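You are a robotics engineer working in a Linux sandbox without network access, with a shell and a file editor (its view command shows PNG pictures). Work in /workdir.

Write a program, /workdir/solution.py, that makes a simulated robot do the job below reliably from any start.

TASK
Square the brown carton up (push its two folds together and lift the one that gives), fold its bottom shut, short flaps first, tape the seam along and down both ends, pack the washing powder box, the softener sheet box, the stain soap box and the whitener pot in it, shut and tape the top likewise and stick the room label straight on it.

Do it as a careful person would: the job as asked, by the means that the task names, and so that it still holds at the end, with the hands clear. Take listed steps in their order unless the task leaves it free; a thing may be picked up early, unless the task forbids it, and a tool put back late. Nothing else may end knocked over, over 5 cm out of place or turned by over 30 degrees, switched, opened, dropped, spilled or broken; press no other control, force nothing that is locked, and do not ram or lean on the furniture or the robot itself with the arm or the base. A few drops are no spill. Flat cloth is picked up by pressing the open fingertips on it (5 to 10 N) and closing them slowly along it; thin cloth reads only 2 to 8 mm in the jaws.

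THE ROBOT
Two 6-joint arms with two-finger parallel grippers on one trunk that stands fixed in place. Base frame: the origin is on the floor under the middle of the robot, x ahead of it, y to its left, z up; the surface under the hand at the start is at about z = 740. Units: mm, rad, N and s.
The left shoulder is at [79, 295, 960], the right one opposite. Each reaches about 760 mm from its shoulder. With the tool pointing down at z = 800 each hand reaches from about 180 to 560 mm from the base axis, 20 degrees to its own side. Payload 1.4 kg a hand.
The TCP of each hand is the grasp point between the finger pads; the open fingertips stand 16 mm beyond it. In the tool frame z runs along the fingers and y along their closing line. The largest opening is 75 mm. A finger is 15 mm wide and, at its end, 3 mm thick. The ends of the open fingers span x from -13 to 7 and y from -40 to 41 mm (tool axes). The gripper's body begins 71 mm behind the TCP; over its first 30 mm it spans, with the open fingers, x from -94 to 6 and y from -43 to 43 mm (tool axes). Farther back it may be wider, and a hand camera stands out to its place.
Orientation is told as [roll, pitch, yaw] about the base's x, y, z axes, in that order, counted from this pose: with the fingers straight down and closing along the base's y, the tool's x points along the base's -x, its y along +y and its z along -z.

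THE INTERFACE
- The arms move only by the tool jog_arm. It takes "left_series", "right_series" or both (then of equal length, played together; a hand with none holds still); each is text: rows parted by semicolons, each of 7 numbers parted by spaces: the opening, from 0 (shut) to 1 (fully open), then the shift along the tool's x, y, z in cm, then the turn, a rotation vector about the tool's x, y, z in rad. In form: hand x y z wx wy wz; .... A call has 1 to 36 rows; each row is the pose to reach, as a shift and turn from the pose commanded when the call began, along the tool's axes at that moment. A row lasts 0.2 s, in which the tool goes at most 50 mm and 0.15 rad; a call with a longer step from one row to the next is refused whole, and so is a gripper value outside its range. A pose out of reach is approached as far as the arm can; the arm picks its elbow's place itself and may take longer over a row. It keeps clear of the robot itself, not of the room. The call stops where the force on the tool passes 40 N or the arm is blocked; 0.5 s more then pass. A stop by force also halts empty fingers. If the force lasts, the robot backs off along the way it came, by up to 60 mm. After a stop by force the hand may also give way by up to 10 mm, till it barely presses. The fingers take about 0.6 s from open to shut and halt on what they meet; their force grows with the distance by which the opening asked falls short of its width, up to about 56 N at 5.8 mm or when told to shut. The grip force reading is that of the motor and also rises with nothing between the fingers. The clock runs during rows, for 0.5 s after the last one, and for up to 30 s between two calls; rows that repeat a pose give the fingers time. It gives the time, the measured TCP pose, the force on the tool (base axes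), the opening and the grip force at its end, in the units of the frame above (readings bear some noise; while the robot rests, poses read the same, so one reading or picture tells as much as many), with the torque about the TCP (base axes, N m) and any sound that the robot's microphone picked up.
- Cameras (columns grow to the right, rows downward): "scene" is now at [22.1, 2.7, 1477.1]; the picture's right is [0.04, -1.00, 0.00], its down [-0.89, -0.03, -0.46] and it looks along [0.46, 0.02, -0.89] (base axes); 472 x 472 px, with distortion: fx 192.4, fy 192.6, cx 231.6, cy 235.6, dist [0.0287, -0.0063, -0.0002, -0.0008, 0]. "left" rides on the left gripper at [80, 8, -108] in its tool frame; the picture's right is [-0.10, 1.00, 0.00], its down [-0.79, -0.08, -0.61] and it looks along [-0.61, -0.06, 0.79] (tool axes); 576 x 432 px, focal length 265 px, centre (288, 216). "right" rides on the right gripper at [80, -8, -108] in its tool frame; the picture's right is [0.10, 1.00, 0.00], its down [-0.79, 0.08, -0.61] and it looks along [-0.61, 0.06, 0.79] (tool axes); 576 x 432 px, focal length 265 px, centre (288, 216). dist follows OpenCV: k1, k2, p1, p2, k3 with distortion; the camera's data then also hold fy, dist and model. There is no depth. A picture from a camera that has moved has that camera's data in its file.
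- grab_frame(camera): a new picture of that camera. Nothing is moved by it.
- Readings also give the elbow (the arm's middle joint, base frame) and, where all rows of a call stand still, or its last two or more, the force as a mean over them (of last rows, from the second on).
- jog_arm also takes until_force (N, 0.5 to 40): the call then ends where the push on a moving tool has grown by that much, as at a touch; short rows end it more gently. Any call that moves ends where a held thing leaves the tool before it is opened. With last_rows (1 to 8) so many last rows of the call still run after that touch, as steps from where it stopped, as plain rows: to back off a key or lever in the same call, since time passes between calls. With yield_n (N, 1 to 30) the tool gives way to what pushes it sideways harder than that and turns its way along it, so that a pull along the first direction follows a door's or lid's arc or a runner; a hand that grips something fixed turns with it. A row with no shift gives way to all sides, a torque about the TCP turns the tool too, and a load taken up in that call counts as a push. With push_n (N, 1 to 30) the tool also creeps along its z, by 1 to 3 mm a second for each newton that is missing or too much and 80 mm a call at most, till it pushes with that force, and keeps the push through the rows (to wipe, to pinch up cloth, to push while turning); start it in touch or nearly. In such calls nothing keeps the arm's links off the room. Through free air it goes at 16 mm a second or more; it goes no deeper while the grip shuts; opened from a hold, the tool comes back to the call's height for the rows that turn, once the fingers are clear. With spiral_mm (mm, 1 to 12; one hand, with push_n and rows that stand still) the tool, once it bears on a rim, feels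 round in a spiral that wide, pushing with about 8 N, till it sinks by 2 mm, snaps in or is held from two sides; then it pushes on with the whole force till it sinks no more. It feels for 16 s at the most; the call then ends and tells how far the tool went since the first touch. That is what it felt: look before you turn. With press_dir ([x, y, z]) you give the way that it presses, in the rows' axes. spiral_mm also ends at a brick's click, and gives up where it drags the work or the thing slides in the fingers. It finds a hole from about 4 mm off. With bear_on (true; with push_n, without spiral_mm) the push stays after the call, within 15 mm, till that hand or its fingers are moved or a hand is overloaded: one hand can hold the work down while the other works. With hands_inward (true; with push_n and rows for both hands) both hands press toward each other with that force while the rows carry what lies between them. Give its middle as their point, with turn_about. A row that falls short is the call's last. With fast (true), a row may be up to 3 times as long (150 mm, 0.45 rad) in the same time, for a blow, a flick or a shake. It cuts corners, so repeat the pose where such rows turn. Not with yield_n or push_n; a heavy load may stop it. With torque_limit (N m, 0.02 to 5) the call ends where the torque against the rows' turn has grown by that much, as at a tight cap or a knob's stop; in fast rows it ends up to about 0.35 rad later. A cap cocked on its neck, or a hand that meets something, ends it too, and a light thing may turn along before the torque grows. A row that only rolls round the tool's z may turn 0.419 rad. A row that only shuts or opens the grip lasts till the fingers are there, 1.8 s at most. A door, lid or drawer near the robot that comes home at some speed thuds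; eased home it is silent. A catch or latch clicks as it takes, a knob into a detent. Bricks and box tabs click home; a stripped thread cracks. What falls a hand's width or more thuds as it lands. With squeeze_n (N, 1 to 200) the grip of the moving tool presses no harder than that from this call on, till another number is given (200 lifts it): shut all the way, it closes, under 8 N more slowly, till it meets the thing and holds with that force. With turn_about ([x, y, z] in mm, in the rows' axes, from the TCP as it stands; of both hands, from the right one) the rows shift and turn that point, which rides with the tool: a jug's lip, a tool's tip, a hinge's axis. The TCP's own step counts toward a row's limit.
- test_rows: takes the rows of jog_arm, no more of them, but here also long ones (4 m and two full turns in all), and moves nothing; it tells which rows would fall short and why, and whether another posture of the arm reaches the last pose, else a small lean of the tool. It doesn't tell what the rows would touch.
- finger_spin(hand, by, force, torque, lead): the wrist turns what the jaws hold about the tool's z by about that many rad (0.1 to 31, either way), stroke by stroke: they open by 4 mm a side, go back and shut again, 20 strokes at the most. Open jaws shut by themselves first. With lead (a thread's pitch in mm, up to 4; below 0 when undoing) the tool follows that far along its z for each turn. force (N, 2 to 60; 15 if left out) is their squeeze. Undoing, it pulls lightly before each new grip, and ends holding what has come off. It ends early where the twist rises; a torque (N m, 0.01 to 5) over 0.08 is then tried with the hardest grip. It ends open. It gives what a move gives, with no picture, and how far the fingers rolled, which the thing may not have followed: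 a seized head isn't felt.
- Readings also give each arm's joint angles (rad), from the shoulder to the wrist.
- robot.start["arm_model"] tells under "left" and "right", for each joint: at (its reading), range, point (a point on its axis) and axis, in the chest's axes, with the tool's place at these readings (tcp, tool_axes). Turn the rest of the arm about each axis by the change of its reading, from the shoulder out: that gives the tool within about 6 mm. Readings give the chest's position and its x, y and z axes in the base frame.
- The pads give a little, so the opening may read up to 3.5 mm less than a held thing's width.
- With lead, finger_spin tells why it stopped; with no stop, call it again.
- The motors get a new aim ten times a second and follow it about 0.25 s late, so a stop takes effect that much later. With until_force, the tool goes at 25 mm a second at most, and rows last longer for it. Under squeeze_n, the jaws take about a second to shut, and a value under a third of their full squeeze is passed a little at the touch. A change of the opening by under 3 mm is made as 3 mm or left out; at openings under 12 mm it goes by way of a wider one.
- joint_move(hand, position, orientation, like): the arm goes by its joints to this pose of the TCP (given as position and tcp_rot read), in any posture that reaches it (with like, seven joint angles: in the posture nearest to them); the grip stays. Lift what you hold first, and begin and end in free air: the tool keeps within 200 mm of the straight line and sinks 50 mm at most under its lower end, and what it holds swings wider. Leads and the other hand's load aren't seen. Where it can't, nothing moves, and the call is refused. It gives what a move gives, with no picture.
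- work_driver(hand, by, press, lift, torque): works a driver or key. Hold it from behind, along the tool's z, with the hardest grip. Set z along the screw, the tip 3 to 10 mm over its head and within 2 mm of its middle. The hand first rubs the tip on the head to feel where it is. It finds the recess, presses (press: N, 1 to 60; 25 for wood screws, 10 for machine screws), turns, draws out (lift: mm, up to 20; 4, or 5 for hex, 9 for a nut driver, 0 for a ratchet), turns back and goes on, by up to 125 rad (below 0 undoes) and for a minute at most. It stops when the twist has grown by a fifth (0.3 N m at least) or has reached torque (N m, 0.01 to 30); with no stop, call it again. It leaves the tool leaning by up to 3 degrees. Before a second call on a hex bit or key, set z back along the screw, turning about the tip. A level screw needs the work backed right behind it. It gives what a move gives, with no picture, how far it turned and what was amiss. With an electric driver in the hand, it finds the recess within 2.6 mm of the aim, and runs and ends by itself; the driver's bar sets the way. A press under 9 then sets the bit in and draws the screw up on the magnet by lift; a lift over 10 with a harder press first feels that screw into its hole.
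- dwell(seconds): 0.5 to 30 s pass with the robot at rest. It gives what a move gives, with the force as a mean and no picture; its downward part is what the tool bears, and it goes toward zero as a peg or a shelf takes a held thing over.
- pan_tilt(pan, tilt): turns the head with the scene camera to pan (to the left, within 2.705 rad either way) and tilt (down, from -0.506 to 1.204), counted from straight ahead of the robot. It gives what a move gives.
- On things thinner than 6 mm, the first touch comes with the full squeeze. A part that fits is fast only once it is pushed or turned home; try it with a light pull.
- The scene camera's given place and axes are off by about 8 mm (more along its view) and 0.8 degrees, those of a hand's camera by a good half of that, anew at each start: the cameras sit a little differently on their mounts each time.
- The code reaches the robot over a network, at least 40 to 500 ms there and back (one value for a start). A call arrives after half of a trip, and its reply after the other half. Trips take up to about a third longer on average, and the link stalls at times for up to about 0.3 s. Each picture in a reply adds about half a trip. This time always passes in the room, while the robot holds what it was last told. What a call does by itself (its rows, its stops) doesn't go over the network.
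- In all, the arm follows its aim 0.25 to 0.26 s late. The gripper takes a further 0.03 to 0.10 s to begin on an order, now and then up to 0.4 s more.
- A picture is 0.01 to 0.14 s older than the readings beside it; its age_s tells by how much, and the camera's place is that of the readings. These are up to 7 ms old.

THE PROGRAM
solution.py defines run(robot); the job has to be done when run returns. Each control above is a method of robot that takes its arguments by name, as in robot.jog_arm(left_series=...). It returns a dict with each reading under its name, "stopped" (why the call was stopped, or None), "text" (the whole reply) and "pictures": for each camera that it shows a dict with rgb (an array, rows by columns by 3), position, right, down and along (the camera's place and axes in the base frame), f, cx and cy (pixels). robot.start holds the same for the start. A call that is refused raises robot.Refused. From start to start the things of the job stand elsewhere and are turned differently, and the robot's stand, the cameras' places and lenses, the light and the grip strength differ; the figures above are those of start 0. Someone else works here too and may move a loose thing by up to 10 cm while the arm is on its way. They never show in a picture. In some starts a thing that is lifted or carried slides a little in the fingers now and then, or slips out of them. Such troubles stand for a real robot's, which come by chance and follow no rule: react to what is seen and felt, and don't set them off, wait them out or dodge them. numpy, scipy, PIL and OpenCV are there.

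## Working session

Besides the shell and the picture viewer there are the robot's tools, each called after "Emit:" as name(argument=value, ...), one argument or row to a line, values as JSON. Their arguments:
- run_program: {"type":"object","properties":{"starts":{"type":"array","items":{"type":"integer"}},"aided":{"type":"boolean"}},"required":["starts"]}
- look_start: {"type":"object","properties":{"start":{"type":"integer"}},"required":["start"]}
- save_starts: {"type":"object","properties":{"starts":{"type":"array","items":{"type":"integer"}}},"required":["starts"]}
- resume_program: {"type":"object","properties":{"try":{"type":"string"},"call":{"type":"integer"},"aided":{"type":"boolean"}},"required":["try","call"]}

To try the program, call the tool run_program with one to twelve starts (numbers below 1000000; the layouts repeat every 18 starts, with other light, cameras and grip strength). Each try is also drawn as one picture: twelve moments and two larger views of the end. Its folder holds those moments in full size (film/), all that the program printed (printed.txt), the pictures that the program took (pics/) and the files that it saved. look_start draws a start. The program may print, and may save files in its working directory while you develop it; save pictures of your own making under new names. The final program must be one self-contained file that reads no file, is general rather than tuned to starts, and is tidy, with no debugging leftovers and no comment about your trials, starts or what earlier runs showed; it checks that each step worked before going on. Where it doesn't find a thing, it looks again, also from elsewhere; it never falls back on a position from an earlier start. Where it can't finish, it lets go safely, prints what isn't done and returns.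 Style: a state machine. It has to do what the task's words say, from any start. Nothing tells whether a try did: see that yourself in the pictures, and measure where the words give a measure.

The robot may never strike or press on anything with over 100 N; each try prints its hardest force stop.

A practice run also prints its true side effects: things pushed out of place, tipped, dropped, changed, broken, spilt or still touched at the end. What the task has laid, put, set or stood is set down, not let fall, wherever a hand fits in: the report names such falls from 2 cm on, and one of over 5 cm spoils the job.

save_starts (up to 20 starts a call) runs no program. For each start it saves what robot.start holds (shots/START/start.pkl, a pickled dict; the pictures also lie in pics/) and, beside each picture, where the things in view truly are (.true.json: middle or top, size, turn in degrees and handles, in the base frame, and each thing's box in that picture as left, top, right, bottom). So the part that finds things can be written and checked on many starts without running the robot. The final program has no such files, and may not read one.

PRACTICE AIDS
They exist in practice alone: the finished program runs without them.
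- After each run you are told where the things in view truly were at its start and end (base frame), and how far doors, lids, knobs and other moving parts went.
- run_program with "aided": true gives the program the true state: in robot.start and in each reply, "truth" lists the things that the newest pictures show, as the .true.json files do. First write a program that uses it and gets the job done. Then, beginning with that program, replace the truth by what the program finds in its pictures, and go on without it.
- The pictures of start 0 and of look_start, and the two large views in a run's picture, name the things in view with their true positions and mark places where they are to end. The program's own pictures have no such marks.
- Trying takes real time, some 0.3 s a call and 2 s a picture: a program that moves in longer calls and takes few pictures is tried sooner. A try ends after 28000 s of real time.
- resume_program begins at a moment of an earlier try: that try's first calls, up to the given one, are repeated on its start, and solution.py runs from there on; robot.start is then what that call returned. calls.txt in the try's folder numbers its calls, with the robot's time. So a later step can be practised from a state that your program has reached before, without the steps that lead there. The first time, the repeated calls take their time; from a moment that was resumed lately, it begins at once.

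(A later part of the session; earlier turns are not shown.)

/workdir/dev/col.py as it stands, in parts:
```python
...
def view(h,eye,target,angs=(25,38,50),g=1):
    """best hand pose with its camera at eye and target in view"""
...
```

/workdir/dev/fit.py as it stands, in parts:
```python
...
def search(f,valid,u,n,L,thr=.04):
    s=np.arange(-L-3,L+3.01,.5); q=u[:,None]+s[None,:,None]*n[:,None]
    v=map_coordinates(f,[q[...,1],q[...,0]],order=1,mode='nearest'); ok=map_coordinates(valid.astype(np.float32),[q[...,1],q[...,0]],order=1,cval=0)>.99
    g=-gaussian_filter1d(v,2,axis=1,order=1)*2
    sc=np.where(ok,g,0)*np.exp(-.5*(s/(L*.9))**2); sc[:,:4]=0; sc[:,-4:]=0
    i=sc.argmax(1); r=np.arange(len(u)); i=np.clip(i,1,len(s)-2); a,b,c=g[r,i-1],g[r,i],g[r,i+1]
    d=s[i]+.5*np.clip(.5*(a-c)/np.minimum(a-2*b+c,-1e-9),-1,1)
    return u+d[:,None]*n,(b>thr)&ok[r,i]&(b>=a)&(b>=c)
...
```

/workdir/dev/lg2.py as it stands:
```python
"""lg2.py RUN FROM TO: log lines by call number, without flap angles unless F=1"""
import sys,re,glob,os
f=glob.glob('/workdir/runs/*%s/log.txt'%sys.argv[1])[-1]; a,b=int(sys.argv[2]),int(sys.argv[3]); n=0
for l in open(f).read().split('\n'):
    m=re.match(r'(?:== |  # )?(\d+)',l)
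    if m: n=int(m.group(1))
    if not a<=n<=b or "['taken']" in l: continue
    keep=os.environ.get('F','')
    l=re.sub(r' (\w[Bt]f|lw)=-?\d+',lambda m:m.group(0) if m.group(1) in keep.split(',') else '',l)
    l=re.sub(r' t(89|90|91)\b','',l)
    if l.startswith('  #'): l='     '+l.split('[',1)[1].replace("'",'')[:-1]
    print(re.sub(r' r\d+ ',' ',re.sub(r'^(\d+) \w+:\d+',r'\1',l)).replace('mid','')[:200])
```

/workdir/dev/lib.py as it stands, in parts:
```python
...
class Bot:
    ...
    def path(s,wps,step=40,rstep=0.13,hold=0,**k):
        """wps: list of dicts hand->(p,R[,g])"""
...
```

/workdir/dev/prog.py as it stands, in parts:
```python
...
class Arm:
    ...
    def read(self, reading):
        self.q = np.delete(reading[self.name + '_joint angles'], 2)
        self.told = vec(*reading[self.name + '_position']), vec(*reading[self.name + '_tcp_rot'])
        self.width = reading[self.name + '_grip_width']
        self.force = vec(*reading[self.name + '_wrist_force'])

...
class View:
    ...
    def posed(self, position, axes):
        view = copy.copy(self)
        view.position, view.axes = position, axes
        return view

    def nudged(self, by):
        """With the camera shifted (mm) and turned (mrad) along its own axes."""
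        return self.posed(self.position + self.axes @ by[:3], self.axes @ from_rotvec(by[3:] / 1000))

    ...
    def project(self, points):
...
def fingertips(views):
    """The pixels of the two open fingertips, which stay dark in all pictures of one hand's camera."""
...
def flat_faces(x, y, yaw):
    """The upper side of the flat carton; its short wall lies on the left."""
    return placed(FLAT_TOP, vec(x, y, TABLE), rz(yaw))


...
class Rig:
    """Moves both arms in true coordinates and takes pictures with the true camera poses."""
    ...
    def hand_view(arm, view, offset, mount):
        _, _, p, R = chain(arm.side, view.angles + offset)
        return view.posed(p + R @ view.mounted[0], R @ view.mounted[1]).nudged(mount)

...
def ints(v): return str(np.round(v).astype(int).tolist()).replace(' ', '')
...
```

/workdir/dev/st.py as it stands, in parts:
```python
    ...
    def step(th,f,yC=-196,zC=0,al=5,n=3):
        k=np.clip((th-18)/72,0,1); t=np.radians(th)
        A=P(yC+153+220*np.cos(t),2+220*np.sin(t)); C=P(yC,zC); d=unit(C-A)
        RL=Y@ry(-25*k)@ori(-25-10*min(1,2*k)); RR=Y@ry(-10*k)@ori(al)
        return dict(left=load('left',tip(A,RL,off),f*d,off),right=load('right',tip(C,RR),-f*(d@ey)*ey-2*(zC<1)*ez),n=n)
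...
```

```bash
cd /workdir && F=ltf,rtf,ftf python dev/lg2.py 121_start26 396 420 | cut -c1-150; echo; F=ltf,rtf,ftf python dev/lg2.py 121_start25 391 430 | cut -c1-150 | grep -v -E "stopped|joint"
```

```text
396 l[326,36,1024] e[0,-1,1] w75 F12 (395,-6,790) y-21 ltf=-56 rtf=-8
   fit see_carto:1275 [ 0.   5.6 -2.4 -0.   0.7] 46 / 98 (395,-6,790) y-21 ltf=-56 rtf=-8
   seen [417.1  12.8 792. ] yaw -19.5 corner 90.0 [-70,0,0,0] wash[406,30,763]y158t0 soft[377,-32,761]y159t0 stai[378,-32,787]y71t0 whit[408,28,799]y1
== 398 fold_short_top_flaps clock 716
399 l[245,118,901] e[0,0,-1] w1 F7 (395,-5,790) y-21 ltf=-56 rtf=-8
400 l[242,122,860] e[-5,5,0] w1 F3 r[531,-10,887] e[-1,-1,0] w2 F9 (394,-6,791) y-22 ltf=-56 rtf=-8
401 l[264,117,873] e[-13,12,7] w1 F11 r[532,-11,887] e[0,-2,0] w2 F3 (396,-6,791) y-22 ltf=-41 rtf=-8
402 l[300,102,888] e[2,7,11] w1 F5 r[532,-10,886] e[0,-2,-1] w2 F11 (397,-6,791) y-22 ltf=-9 rtf=-7
403 l[313,91,887] e[5,2,2] w1 F5 r[531,-11,886] e[0,-3,-2] w2 F5 (397,-6,791) y-22 rtf=-7
404 l[308,91,889] e[2,-1,2] w30 F4 r[528,-7,887] e[-4,0,-2] w2 F3 (393,-3,791) y-21 ltf=13 rtf=-8
405 l[316,89,886] e[6,-5,6] w60 F5 r[527,-5,887] e[-6,3,-2] w2 F10 (392,-3,791) y-21 ltf=26 rtf=-8
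406 l[319,90,877] e[6,-5,7] w75 F5 r[525,-5,887] e[-11,6,-2] w2 F11 (388,-3,790) y-20 ltf=5 rtf=-9
407 l[328,88,865] e[6,-5,3] w75 F6 r[526,-5,886] e[-14,8,-3] w2 F10 (388,-3,790) y-20 ltf=5 rtf=-10
408 l[331,90,849] e[-2,1,-4] w75 F7 r[527,-5,887] e[-17,10,-2] w2 F12 (389,-6,791) y-20 ltf=5 rtf=-10
409 l[333,89,832] e[-10,5,-10] w75 F6 r[535,-12,888] e[-11,6,-2] w2 F12 (396,-11,791) y-20 ltf=5 rtf=-10
410 l[341,86,827] e[-8,5,-4] w75 F8 r[535,-13,887] e[-9,4,-2] w2 F6 (397,-11,791) y-20 ltf=12 rtf=-10
411 l[343,85,826] e[-9,6,3] w65 F17 r[535,-13,886] e[-7,1,-4] w2 F8 (397,-11,790) y-20 ltf=12 rtf=-10
412 l[344,86,823] e[-12,9,3] w54 F19 r[539,-14,885] e[-1,-2,-5] w2 F6 (402,-12,790) y-20 ltf=14 rtf=-9
413 l[344,85,823] e[-14,10,5] w54 F21 r[538,-13,886] e[3,-4,-5] w3 F10 (402,-12,790) y-20 ltf=14 rtf=-8
414 dwell  (402,-12,790) y-20 ltf=14 rtf=-8
415 r[539,-14,885] e[1,0,-1] w30 F9 (402,-12,790) y-20 ltf=15 rtf=-5
416 r[534,-78,926] e[7,-5,-3] w30 F6 (402,-12,790) y-20 ltf=15 rtf=-5
417 r[556,-64,907] e[0,1,5] w14 F10 (402,-12,790) y-20 ltf=15 rtf=-5
418 r[543,-63,895] e[3,-3,-7] w14 F11 l[344,86,822] e[-12,9,3] w54 F12 (402,-12,790) y-20 ltf=15
419 r[542,-62,898] e[3,-4,-8] w14 F4 l[344,86,822] e[-13,10,3] w54 F11 (402,-12,790) y-20 ltf=15
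420 r[518,-55,896] e[-2,-3,-12] w13 F12 l[346,86,823] e[-11,9,4] w54 F7 (402,-13,790) y-21 ltf=14 rtf=15

   fit see_carto:1275 [-6.1 10.9 -3.1  0.   5.7] 57 / 108 (403,-4,790) y-22 ltf=-57 rtf=-8
   seen [400.4   7.8 792. ] yaw -21.5 corner 90.0 [-59,0,0,0] wash[412,32,764]y158t1 soft[379,-32,760]y161t3 stai[379,-24,786]y-112t3 whit[412,29,800]
== 391 fold_short_top_flaps clock 748
392 l[232,120,902] e[-1,1,0] w2 F6 (403,-4,790) y-22 ltf=-57 rtf=-8
393 l[228,125,857] e[-7,6,-3] w2 F4 r[520,-23,887] e[0,0,1] w2 F10 (403,-4,791) y-22 ltf=-57 rtf=-8
394 l[252,114,870] e[-12,10,2] w2 F9 r[521,-23,886] e[0,-1,0] w2 F9 (404,-4,791) y-23 ltf=-46 rtf=-7
395 l[284,103,890] e[0,8,8] w2 F4 r[520,-23,886] e[0,-1,-1] w2 F3 (404,-4,791) y-23 ltf=-18 rtf=-7
396 l[303,91,893] e[8,3,5] w2 F5 r[520,-22,886] e[-1,-1,-1] w2 F3 (404,-4,791) y-23 ltf=-3 rtf=-7
397 l[295,91,891] e[3,2,3] w30 F4 r[519,-21,886] e[-3,0,-1] w2 F8 (402,-3,791) y-22 ltf=4 rtf=-8
398 l[298,90,884] e[3,0,5] w60 F4 r[518,-21,886] e[-4,1,-1] w2 F10 (401,-3,791) y-23 ltf=18 rtf=-8
399 l[306,87,876] e[6,-3,5] w75 F4 r[519,-21,887] e[-5,2,0] w2 F10 (402,-3,791) y-22 ltf=30 rtf=-8
400 l[315,85,867] e[5,-3,3] w75 F7 r[518,-21,887] e[-7,3,0] w2 F7 (402,-3,791) y-22 ltf=41 rtf=-8
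401 l[323,81,856] e[5,-5,3] w75 F7 r[519,-21,886] e[-7,4,0] w2 F12 (402,-3,791) y-22 ltf=54 rtf=-8
402 l[327,81,840] e[2,-3,2] w75 F6 r[520,-21,887] e[-7,5,0] w2 F11 (402,-3,791) y-22 ltf=70 rtf=-8
403 l[329,80,823] e[2,-4,0] w75 F6 r[521,-22,886] e[-7,5,0] w2 F12 (402,-3,791) y-22 ltf=87 rtf=-9
404 l[327,81,814] e[-1,-3,-3] w64 F7 r[522,-22,886] e[-6,5,-1] w2 F10 (402,-3,791) y-22 ltf=99 rtf=-9
405 l[327,82,815] e[-5,-1,-6] w53 F6 r[521,-23,885] e[-6,5,-2] w2 F6 (403,-3,791) y-22 ltf=103 rtf=-9
406 l[328,82,816] e[-9,0,-8] w53 F6 r[521,-24,884] e[-6,4,-3] w2 F7 (403,-3,790) y-22 ltf=101 rtf=-9
407 dwell  (403,-3,790) y-22 ltf=101 rtf=-9
408 r[520,-24,882] e[-2,0,-2] w30 F8 (403,-3,790) y-22 ltf=101 rtf=-5
409 r[508,-89,918] e[-1,-5,-9] w30 F3 (402,-3,790) y-22 ltf=101 rtf=-5
410 r[534,-76,903] e[-3,0,1] w14 F10 (402,-3,790) y-22 ltf=101 rtf=-5
411 r[522,-72,892] e[0,-2,-10] w14 F10 l[328,82,816] e[-6,0,-6] w53 F7 (402,-3,790) y-22 ltf=101
412 r[521,-71,895] e[-1,-3,-13] w14 F4 l[328,82,817] e[-5,0,-5] w53 F8 (402,-3,790) y-22 ltf=101
413 r[500,-64,895] e[-6,-2,-16] w13 F11 l[329,83,818] e[-3,1,-4] w53 F3 (402,-3,790) y-22 ltf=100 rtf=11
414 r[485,-64,893] e[-9,-7,-20] w13 F7 l[330,82,819] e[-1,1,-1] w53 F4 (400,-5,790) y-24 ltf=100 rtf=19
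415 r[480,-67,896] e[-16,-12,-20] w13 F9 l[328,83,817] e[-1,2,-1] w53 F8 (396,-6,791) y-25 ltf=101 rtf=18
416 r[484,-61,905] e[-17,-11,-12] w14 F10 l[328,83,816] e[0,3,-1] w53 F8 (397,-6,790) y-25 ltf=101 rtf=14
417 r[477,-57,903] e[-15,-11,-5] w13 F11 l[329,82,816] e[1,4,-1] w53 F8 (397,-6,790) y-25 ltf=101 rtf=20
418 r[478,-56,898] e[-14,-9,-3] w13 F8 l[328,82,816] e[2,4,-1] w53 F8 (397,-6,790) y-25 ltf=101 rtf=22
419 r[477,-51,890] e[-3,-6,1] w13 F8 l[327,82,816] e[1,4,-1] w53 F7 (397,-6,790) y-25 ltf=101 rtf=26
420 r[472,-49,881] e[-1,-2,-5] w13 F11 l[327,82,815] e[2,4,-2] w53 F7 (397,-6,790) y-25 ltf=101 rtf=35
421 r[471,-49,881] e[2,2,-7] w13 F12 l[327,82,815] e[2,5,-2] w53 F6 (397,-6,790) y-25 ltf=101 rtf=35
422 r[464,-53,880] e[5,2,3] w18 F7 l[326,81,815] e[1,4,-3] w53 F6 (393,-8,790) y-27 ltf=102 rtf=38
423 r[461,-52,875] e[5,4,3] w18 F10 l[326,81,814] e[0,4,-4] w53 F5 (393,-9,790) y-27 ltf=103 rtf=45
424 r[466,-60,863] e[2,4,5] w44 F8 l[324,82,814] e[-3,4,-6] w53 F5 (389,-10,790) y-28 ltf=104 rtf=60
425 r[477,-69,848] e[-3,4,6] w75 F11 l[322,83,812] e[-6,5,-9] w53 F5 (386,-10,790) y-30 ltf=105 rtf=82
426 r[481,-72,827] e[-4,3,1] w75 F6 l[322,83,813] e[-9,6,-10] w53 F5 (386,-10,790) y-30 ltf=105 rtf=114
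427 r[489,-75,817] e[-3,0,4] w75 F11 l[321,82,813] e[-13,7,-11] w53 F4 (386,-10,790) y-30 ltf=105 rtf=137
428 r[490,-74,815] e[-1,-1,8] w55 F7 l[323,81,814] e[-14,6,-12] w53 F6 (392,-14,790) y-27 ltf=106 rtf=138
429 r[487,-70,813] e[-3,2,10] w40 F8 l[326,80,816] e[-13,5,-11] w53 F8 (396,-15,790) y-26 ltf=104 rtf=137
430 r[487,-71,810] e[-6,3,12] w26 F9 l[329,80,817] e[-11,4,-10] w53 F6 (398,-15,790) y-25 ltf=102 rtf=143
```

```bash
cd /workdir && cat > tmp/seen.py <<'E'
import re,glob,sys
for f in sorted(glob.glob('/workdir/runs/%s*/log.txt'%sys.argv[1])):
    L=open(f).read().split('\n'); o=[]; step=''
    for i,l in enumerate(L):
        if l.startswith('=='): step=l.split()[2]
        if l.startswith('   seen'):
            s=re.search(r'\[ *(-?[\d.]+) +(-?[\d.]+) +(-?[\d.]+) *\] yaw (-?[\d.]+)',l); m=re.search(r'(\d+) / (\d+) mid\((-?\d+),(-?\d+),(-?\d+)\)(?: y(-?\d+))?',L[i-1])
            if s and m:
                yaw='' if not m.group(6) or step in('tip_over','stand_up') else ',%d'%((float(s.group(4))-int(m.group(6))+45)%90-45)
                o.append('%s(%d,%d%s)%d'%(step[:2]+step[5:6],float(s.group(1))-int(m.group(3)),float(s.group(2))-int(m.group(4)),yaw,10*int(m.group(1))/max(1,int(m.group(2)))))
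    if o: print(f[14:-8],' '.join(o))
E
python tmp/seen.py 121; ls runs/121_start26/fit_39*; grep -h "fit calibrate" runs/121_start{26,25,23,32}/log.txt | cut -c18-260
```

```text
121_start18 st_(11,5)6 sqe(13,-3,-21)4 sqe(6,-1,-3)7 fos(7,-2,-2)5 fol(8,0,-1)5 tas(8,2,-2)7
121_start20 st_(16,5)6 sqe(16,0,-37)6 sqe(14,-3,-3)5 fos(14,-5,-1)4 tas(14,-1,-1)5
121_start23 st_(4,0)7 sqe(3,2,-37)5 sqe(3,0,-4)5 fos(2,-2,0)6
121_start25 st_(5,7)7 sqe(5,8,-29)6 sqe(2,5,-3)7 fos(1,6,-3)7 fol(-1,6,-2)6 tas(0,7,-3)7 tiv(0,6)7 tiv(1,0)6 tuu(-1,7,0)8 ben(2,8,0)5 stg(-2,9,0)5 stg(-3,10,0)5 stg(3,7,0)5 stg(1,9,0)5 sht(-2,11,0)5 fos(0,8,0)9 fol(0,8,0)8
121_start26 st_(16,12)6 sqe(17,8,-21)5 sqe(15,8,-2)7 fos(15,8,0)5 fol(15,9,0)6 tas(13,11,0)6 tiv(11,9)6 tiv(12,3)6 tuu(11,9,0)7 ben(23,17,1)3 stg(22,18,2)3 stg(21,17,2)3 stg(21,18,2)3 stg(22,18,1)3 sht(22,18,1)4 fos(11,10,1)7
121_start28 st_(8,13)7 sqe(6,16,-30)6
121_start29 st_(-1,4)6 sqe(-10,4,-24)4 sqe(-2,0,-3)5 fos(-4,1,-2)5 fol(-1,0,-1)6 tas(-8,0,-1)7 tiv(-8,0)6 tiv(-4,-5)6 tuu(-5,-3,0)8 ben(-4,-1,0)6 stg(-7,0,0)7 stg(-8,0,0)6 stg(-9,0,0)6 stg(-7,0,0)6 sht(-1,0,0)5 fos(-7,-2,0)8 fol(-6,-2,0)8 tas(-7,-3,0)9
121_start30 st_(-3,3)6 sqe(2,-1,-24)5 sqe(-5,0,-2)5 fos(-2,0,0)6 fol(0,0,-2)6 tas(-6,1,-3)7 tiv(-7,0)7 tiv(-5,-4)7 tuu(-5,-1,0)7 ben(-4,2,0)5 stg(-4,2,0)4 stg(-4,3,0)4 stg(-5,2,0)4 stg(-6,2,0)4 sht(-4,3,0)5 fos(-7,1,0)6 fol(-7,0,0)7
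121_start31 st_(0,3)6 sqe(0,3,-33)7 sqe(-3,2,-1)5 fos(-4,3,-1)7 fol(-3,2,-2)6 tiv(-5,1)6 tiv(-1,-2)6 tuu(-5,0,0)8 ben(-7,3,0)5 stg(-3,2,0)6 stg(-5,1,1)5 stg(-5,1,1)6 stg(-5,2,1)5 sht(-2,3,0)6 fos(-7,0,0)8 fol(-5,0,0)8
121_start32 st_(0,0)5 sqe(-2,-1,-30)6 sqe(-4,-6,-2)7 fos(-2,-4,-2)6
runs/121_start26/fit_398_34_see_carto.jpg
1090 [279.8 -55.6 -21.1   1.4  -3.7   3.5  12.2   4.1  -5.9 -60.   -4.2  20.2  -6.  -15.3 -74.8   3.2   4.8  18.9   0.8  -2.4   6.4   9.2  -6.9  -9.2 -69.9 -28.1   0.3   1.3   0.4   9.1  -0.8   4.8   5.3] 605 / 952 B(236,-134,751) 
1090 [ 427.  -121.7   14.9    0.4    0.7    3.2   -6.1    2.2   -7.9  -26.8   13.4   -6.7   63.5    6.   -71.5    3.1   -3.5  -14.6   -3.3    7.2    8.9   14.6    9.5   -0.2  -18.    -4.    54.8   -0.4   -2.1    0.7   -0.2
1090 [434.3 -34.1  -0.9   2.1  -3.4   3.5   7.9   7.5   5.7   0.7   2.2   6.1   6.8  -3.  -10.9   1.5   0.2   3.5  -4.9  -9.   -2.7  -7.6   0.5   6.7  17.9  17.8   3.1   1.2  -0.3  15.7  -5.4  -2.3   3.4] 900 / 1102 F(438,42,742) y-90 t0 
1090 [ 391.8 -108.6   -5.5   -1.6    2.5   -2.4   -7.4   -3.9    4.6   -4.     9.5    4.3   27.    -8.     2.7    0.2    1.7   -0.8   -2.1    5.6    5.5  -20.5   -6.9   21.6   25.3    0.6  -37.8   -0.1    0.6    7.8   -1.3
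```

```bash
cd /workdir && cat > tmp/cal.py <<'E'
import sys,pickle,os,glob,re; sys.path.insert(0,'/workdir/dev'); os.chdir('/tmp'); sys.dont_write_bytecode=True
import prog; from prog import *
prog.LOG=open('/dev/null','w')
def load(f):
    v,truth,hands,carton,hold=pickle.load(open(f,'rb')); v.rgb=v.rgb.astype(np.float32); v.shares={}; v.truth=truth; v.hands=hands; v.carton=carton; v.n=int(f.split('view_')[1][:3]); return v
def state(r,step):
    f=sorted(glob.glob('/workdir/runs/%s/ck_*_%s.pkl'%(r,step)))[0]; name,n,st,rg=pickle.load(open(f,'rb')); return n,st,rg
def views(r,cam,a,b): return [load(f) for f in sorted(glob.glob('/workdir/runs/%s/view_*_%s.pkl'%(r,cam))) if a<=int(f.split('view_')[1][:3])<=b]
def draw(view,faces,col=(0,255,0)):
    im=np.ascontiguousarray(view.rgb[...,::-1].astype(np.uint8))
    for q in faces: cv2.polylines(im,[np.int32(view.project(q)*8)],True,col,1,cv2.LINE_AA,3)
    return im
E
python - <<'E'
exec(open('/workdir/tmp/cal.py').read())
r='121_start26'; n,st,rg=state(r,'place_flat'); ims=[]
for cam in ('left','right'):
    arm=rg['arms'][cam]
    for v in views(r,cam,0,n):
        w=Rig.hand_view(arm,v,arm.offset,arm.mount); ims.append(cv2.resize(draw(w,flat_faces(*st['flat'])),None,fx=.6,fy=.6,interpolation=cv2.INTER_AREA))
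ims.append(ims[0]*0)
cv2.imwrite('/workdir/tmp/a.png',np.vstack([np.hstack(ims[i:i+5]) for i in (0,5,10)]))
E
```

```text
(no output)
```

View /workdir/tmp/a.png

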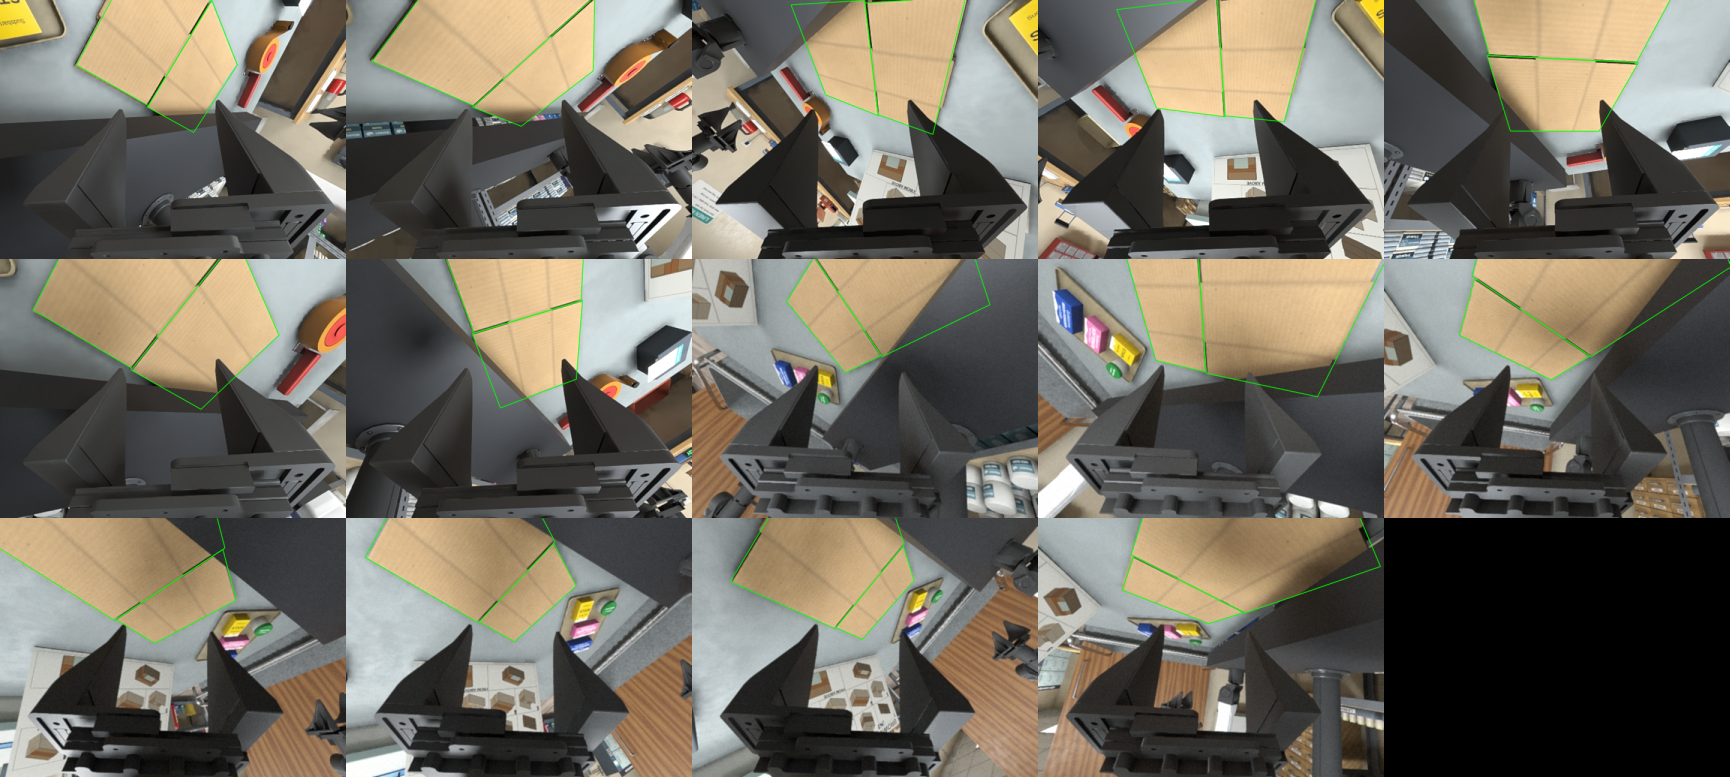

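```bash
cd /workdir && python - <<'E'
exec(open('/workdir/tmp/cal.py').read())
ims=[]
for s in (18,20,21,23,24,25,26,28,29,30,31,32):
    r='121_start%d'%s; n,st,rg=state(r,'place_flat'); o=str(s)
    for cam in ('left','right'):
        arm=rg['arms'][cam]; V=views(r,cam,0,n); t=fingertips(V)
        w=V[0].posed(*V[0].mounted); res=w.nudged(arm.mount).project(SEEN_TIPS)-t
        o+=' | %s f%.0f m%s o%s res%s'%(ints(t.ravel()),V[0].focal[0],ints(arm.mount),ints(arm.offset*1000),ints(res.ravel()))
        if s in (25,26,23,32):
            b=np.max([v.rgb.mean(2) for v in V],axis=0); im=cv2.resize(np.dstack([b[140:230,170:410]]*3).astype(np.uint8),None,fx=3,fy=3,interpolation=cv2.INTER_CUBIC)
            for p in t: cv2.circle(im,(int((p[0]-170)*3+1),int((p[1]-140)*3+1)),3,(0,0,255),-1)
            ims.append(im)
    print(o)
cv2.imwrite('/workdir/tmp/a.png',np.vstack([np.hstack(ims[i:i+2]) for i in (0,2,4,6)]))
E
```

```text
18 | [206,190,362,176] f265 m[1,0,12,-3,0,3] o[0,-5,11,-30,33,13] res[0,0,0,0] | [219,176,367,190] f265 m[-3,1,6,2,6,-7] o[-10,-6,3,-46,-25,-96] res[0,0,0,0]
20 | [208,194,356,182] f265 m[3,-1,4,3,1,0] o[11,5,-11,-47,29,50] res[1,0,0,0] | [216,177,353,189] f265 m[3,2,-4,-6,-4,-2] o[-16,-1,-2,-50,-24,10] res[0,0,0,0]
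21 | [219,191,366,178] f265 m[-3,0,3,-2,8,4] o[-10,8,-2,24,-3,-5] res[0,0,-1,0] | [221,186,358,197] f265 m[1,-1,-6,2,-7,0] o[-3,-17,30,-9,-4,-32] res[0,0,0,0]
23 | [213,190,361,178] f265 m[1,0,4,-5,-9,-3] o[1,2,6,7,-3,-11] res[1,0,0,0] | [205,174,366,188] f265 m[1,0,16,-5,-2,3] o[-8,0,7,18,18,3] res[1,0,0,0]
24 | [216,199,359,188] f265 m[1,-4,-1,2,-2,-4] o[-18,9,-2,45,35,7] res[0,0,0,0] | [223,185,364,197] f265 m[-4,-4,-3,-7,0,2] o[11,0,-2,-16,-13,-15] res[1,0,-1,0]
25 | [214,199,349,187] f265 m[3,-4,-15,-3,7,9] o[-27,13,-7,64,6,-71] res[1,0,-1,0] | [212,185,361,198] f265 m[0,-2,1,0,6,-2] o[15,9,0,-18,-4,55] res[5,0,-1,0]
26 | [200,182,363,166] f265 m[3,5,19,1,-2,6] o[-60,-4,20,-6,-15,-75] res[0,0,0,0] | [206,177,358,179] f265 m[1,0,9,-1,5,5] o[9,-7,-9,-70,-28,0] res[0,0,0,10]
28 | [214,183,357,171] f265 m[0,6,2,5,3,2] o[-40,14,-5,44,-3,-50] res[0,0,0,0] | [217,186,364,198] f265 m[-2,-5,2,-6,-1,-1] o[23,10,-13,-34,-18,-6] res[0,0,-1,0]
29 | [214,192,358,179] f265 m[2,1,1,-1,2,3] o[-6,6,5,30,0,23] res[0,0,0,0] | [209,176,360,191] f265 m[-1,-1,6,-4,15,-7] o[-21,6,2,43,-12,-23] res[0,1,-2,0]
30 | [210,183,361,169] f265 m[0,3,8,-5,1,4] o[-2,12,1,27,27,-31] res[0,0,0,0] | [202,181,352,192] f265 m[6,-2,6,-5,3,7] o[-6,-4,15,15,-11,-17] res[1,0,-1,0]
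31 | [220,195,370,183] f265 m[-3,-1,1,0,-5,-1] o[0,13,-2,20,14,16] res[3,0,-4,1] | [217,178,366,191] f265 m[0,1,5,7,-7,-2] o[-12,-10,25,8,-29,-66] res[1,0,0,0]
32 | [214,189,357,176] f265 m[0,2,-1,-2,6,5] o[-4,9,4,27,-8,3] res[0,0,0,0] | [215,177,365,189] f265 m[0,1,8,-1,-4,3] o[-21,-7,22,25,1,-38] res[0,0,0,0]
```

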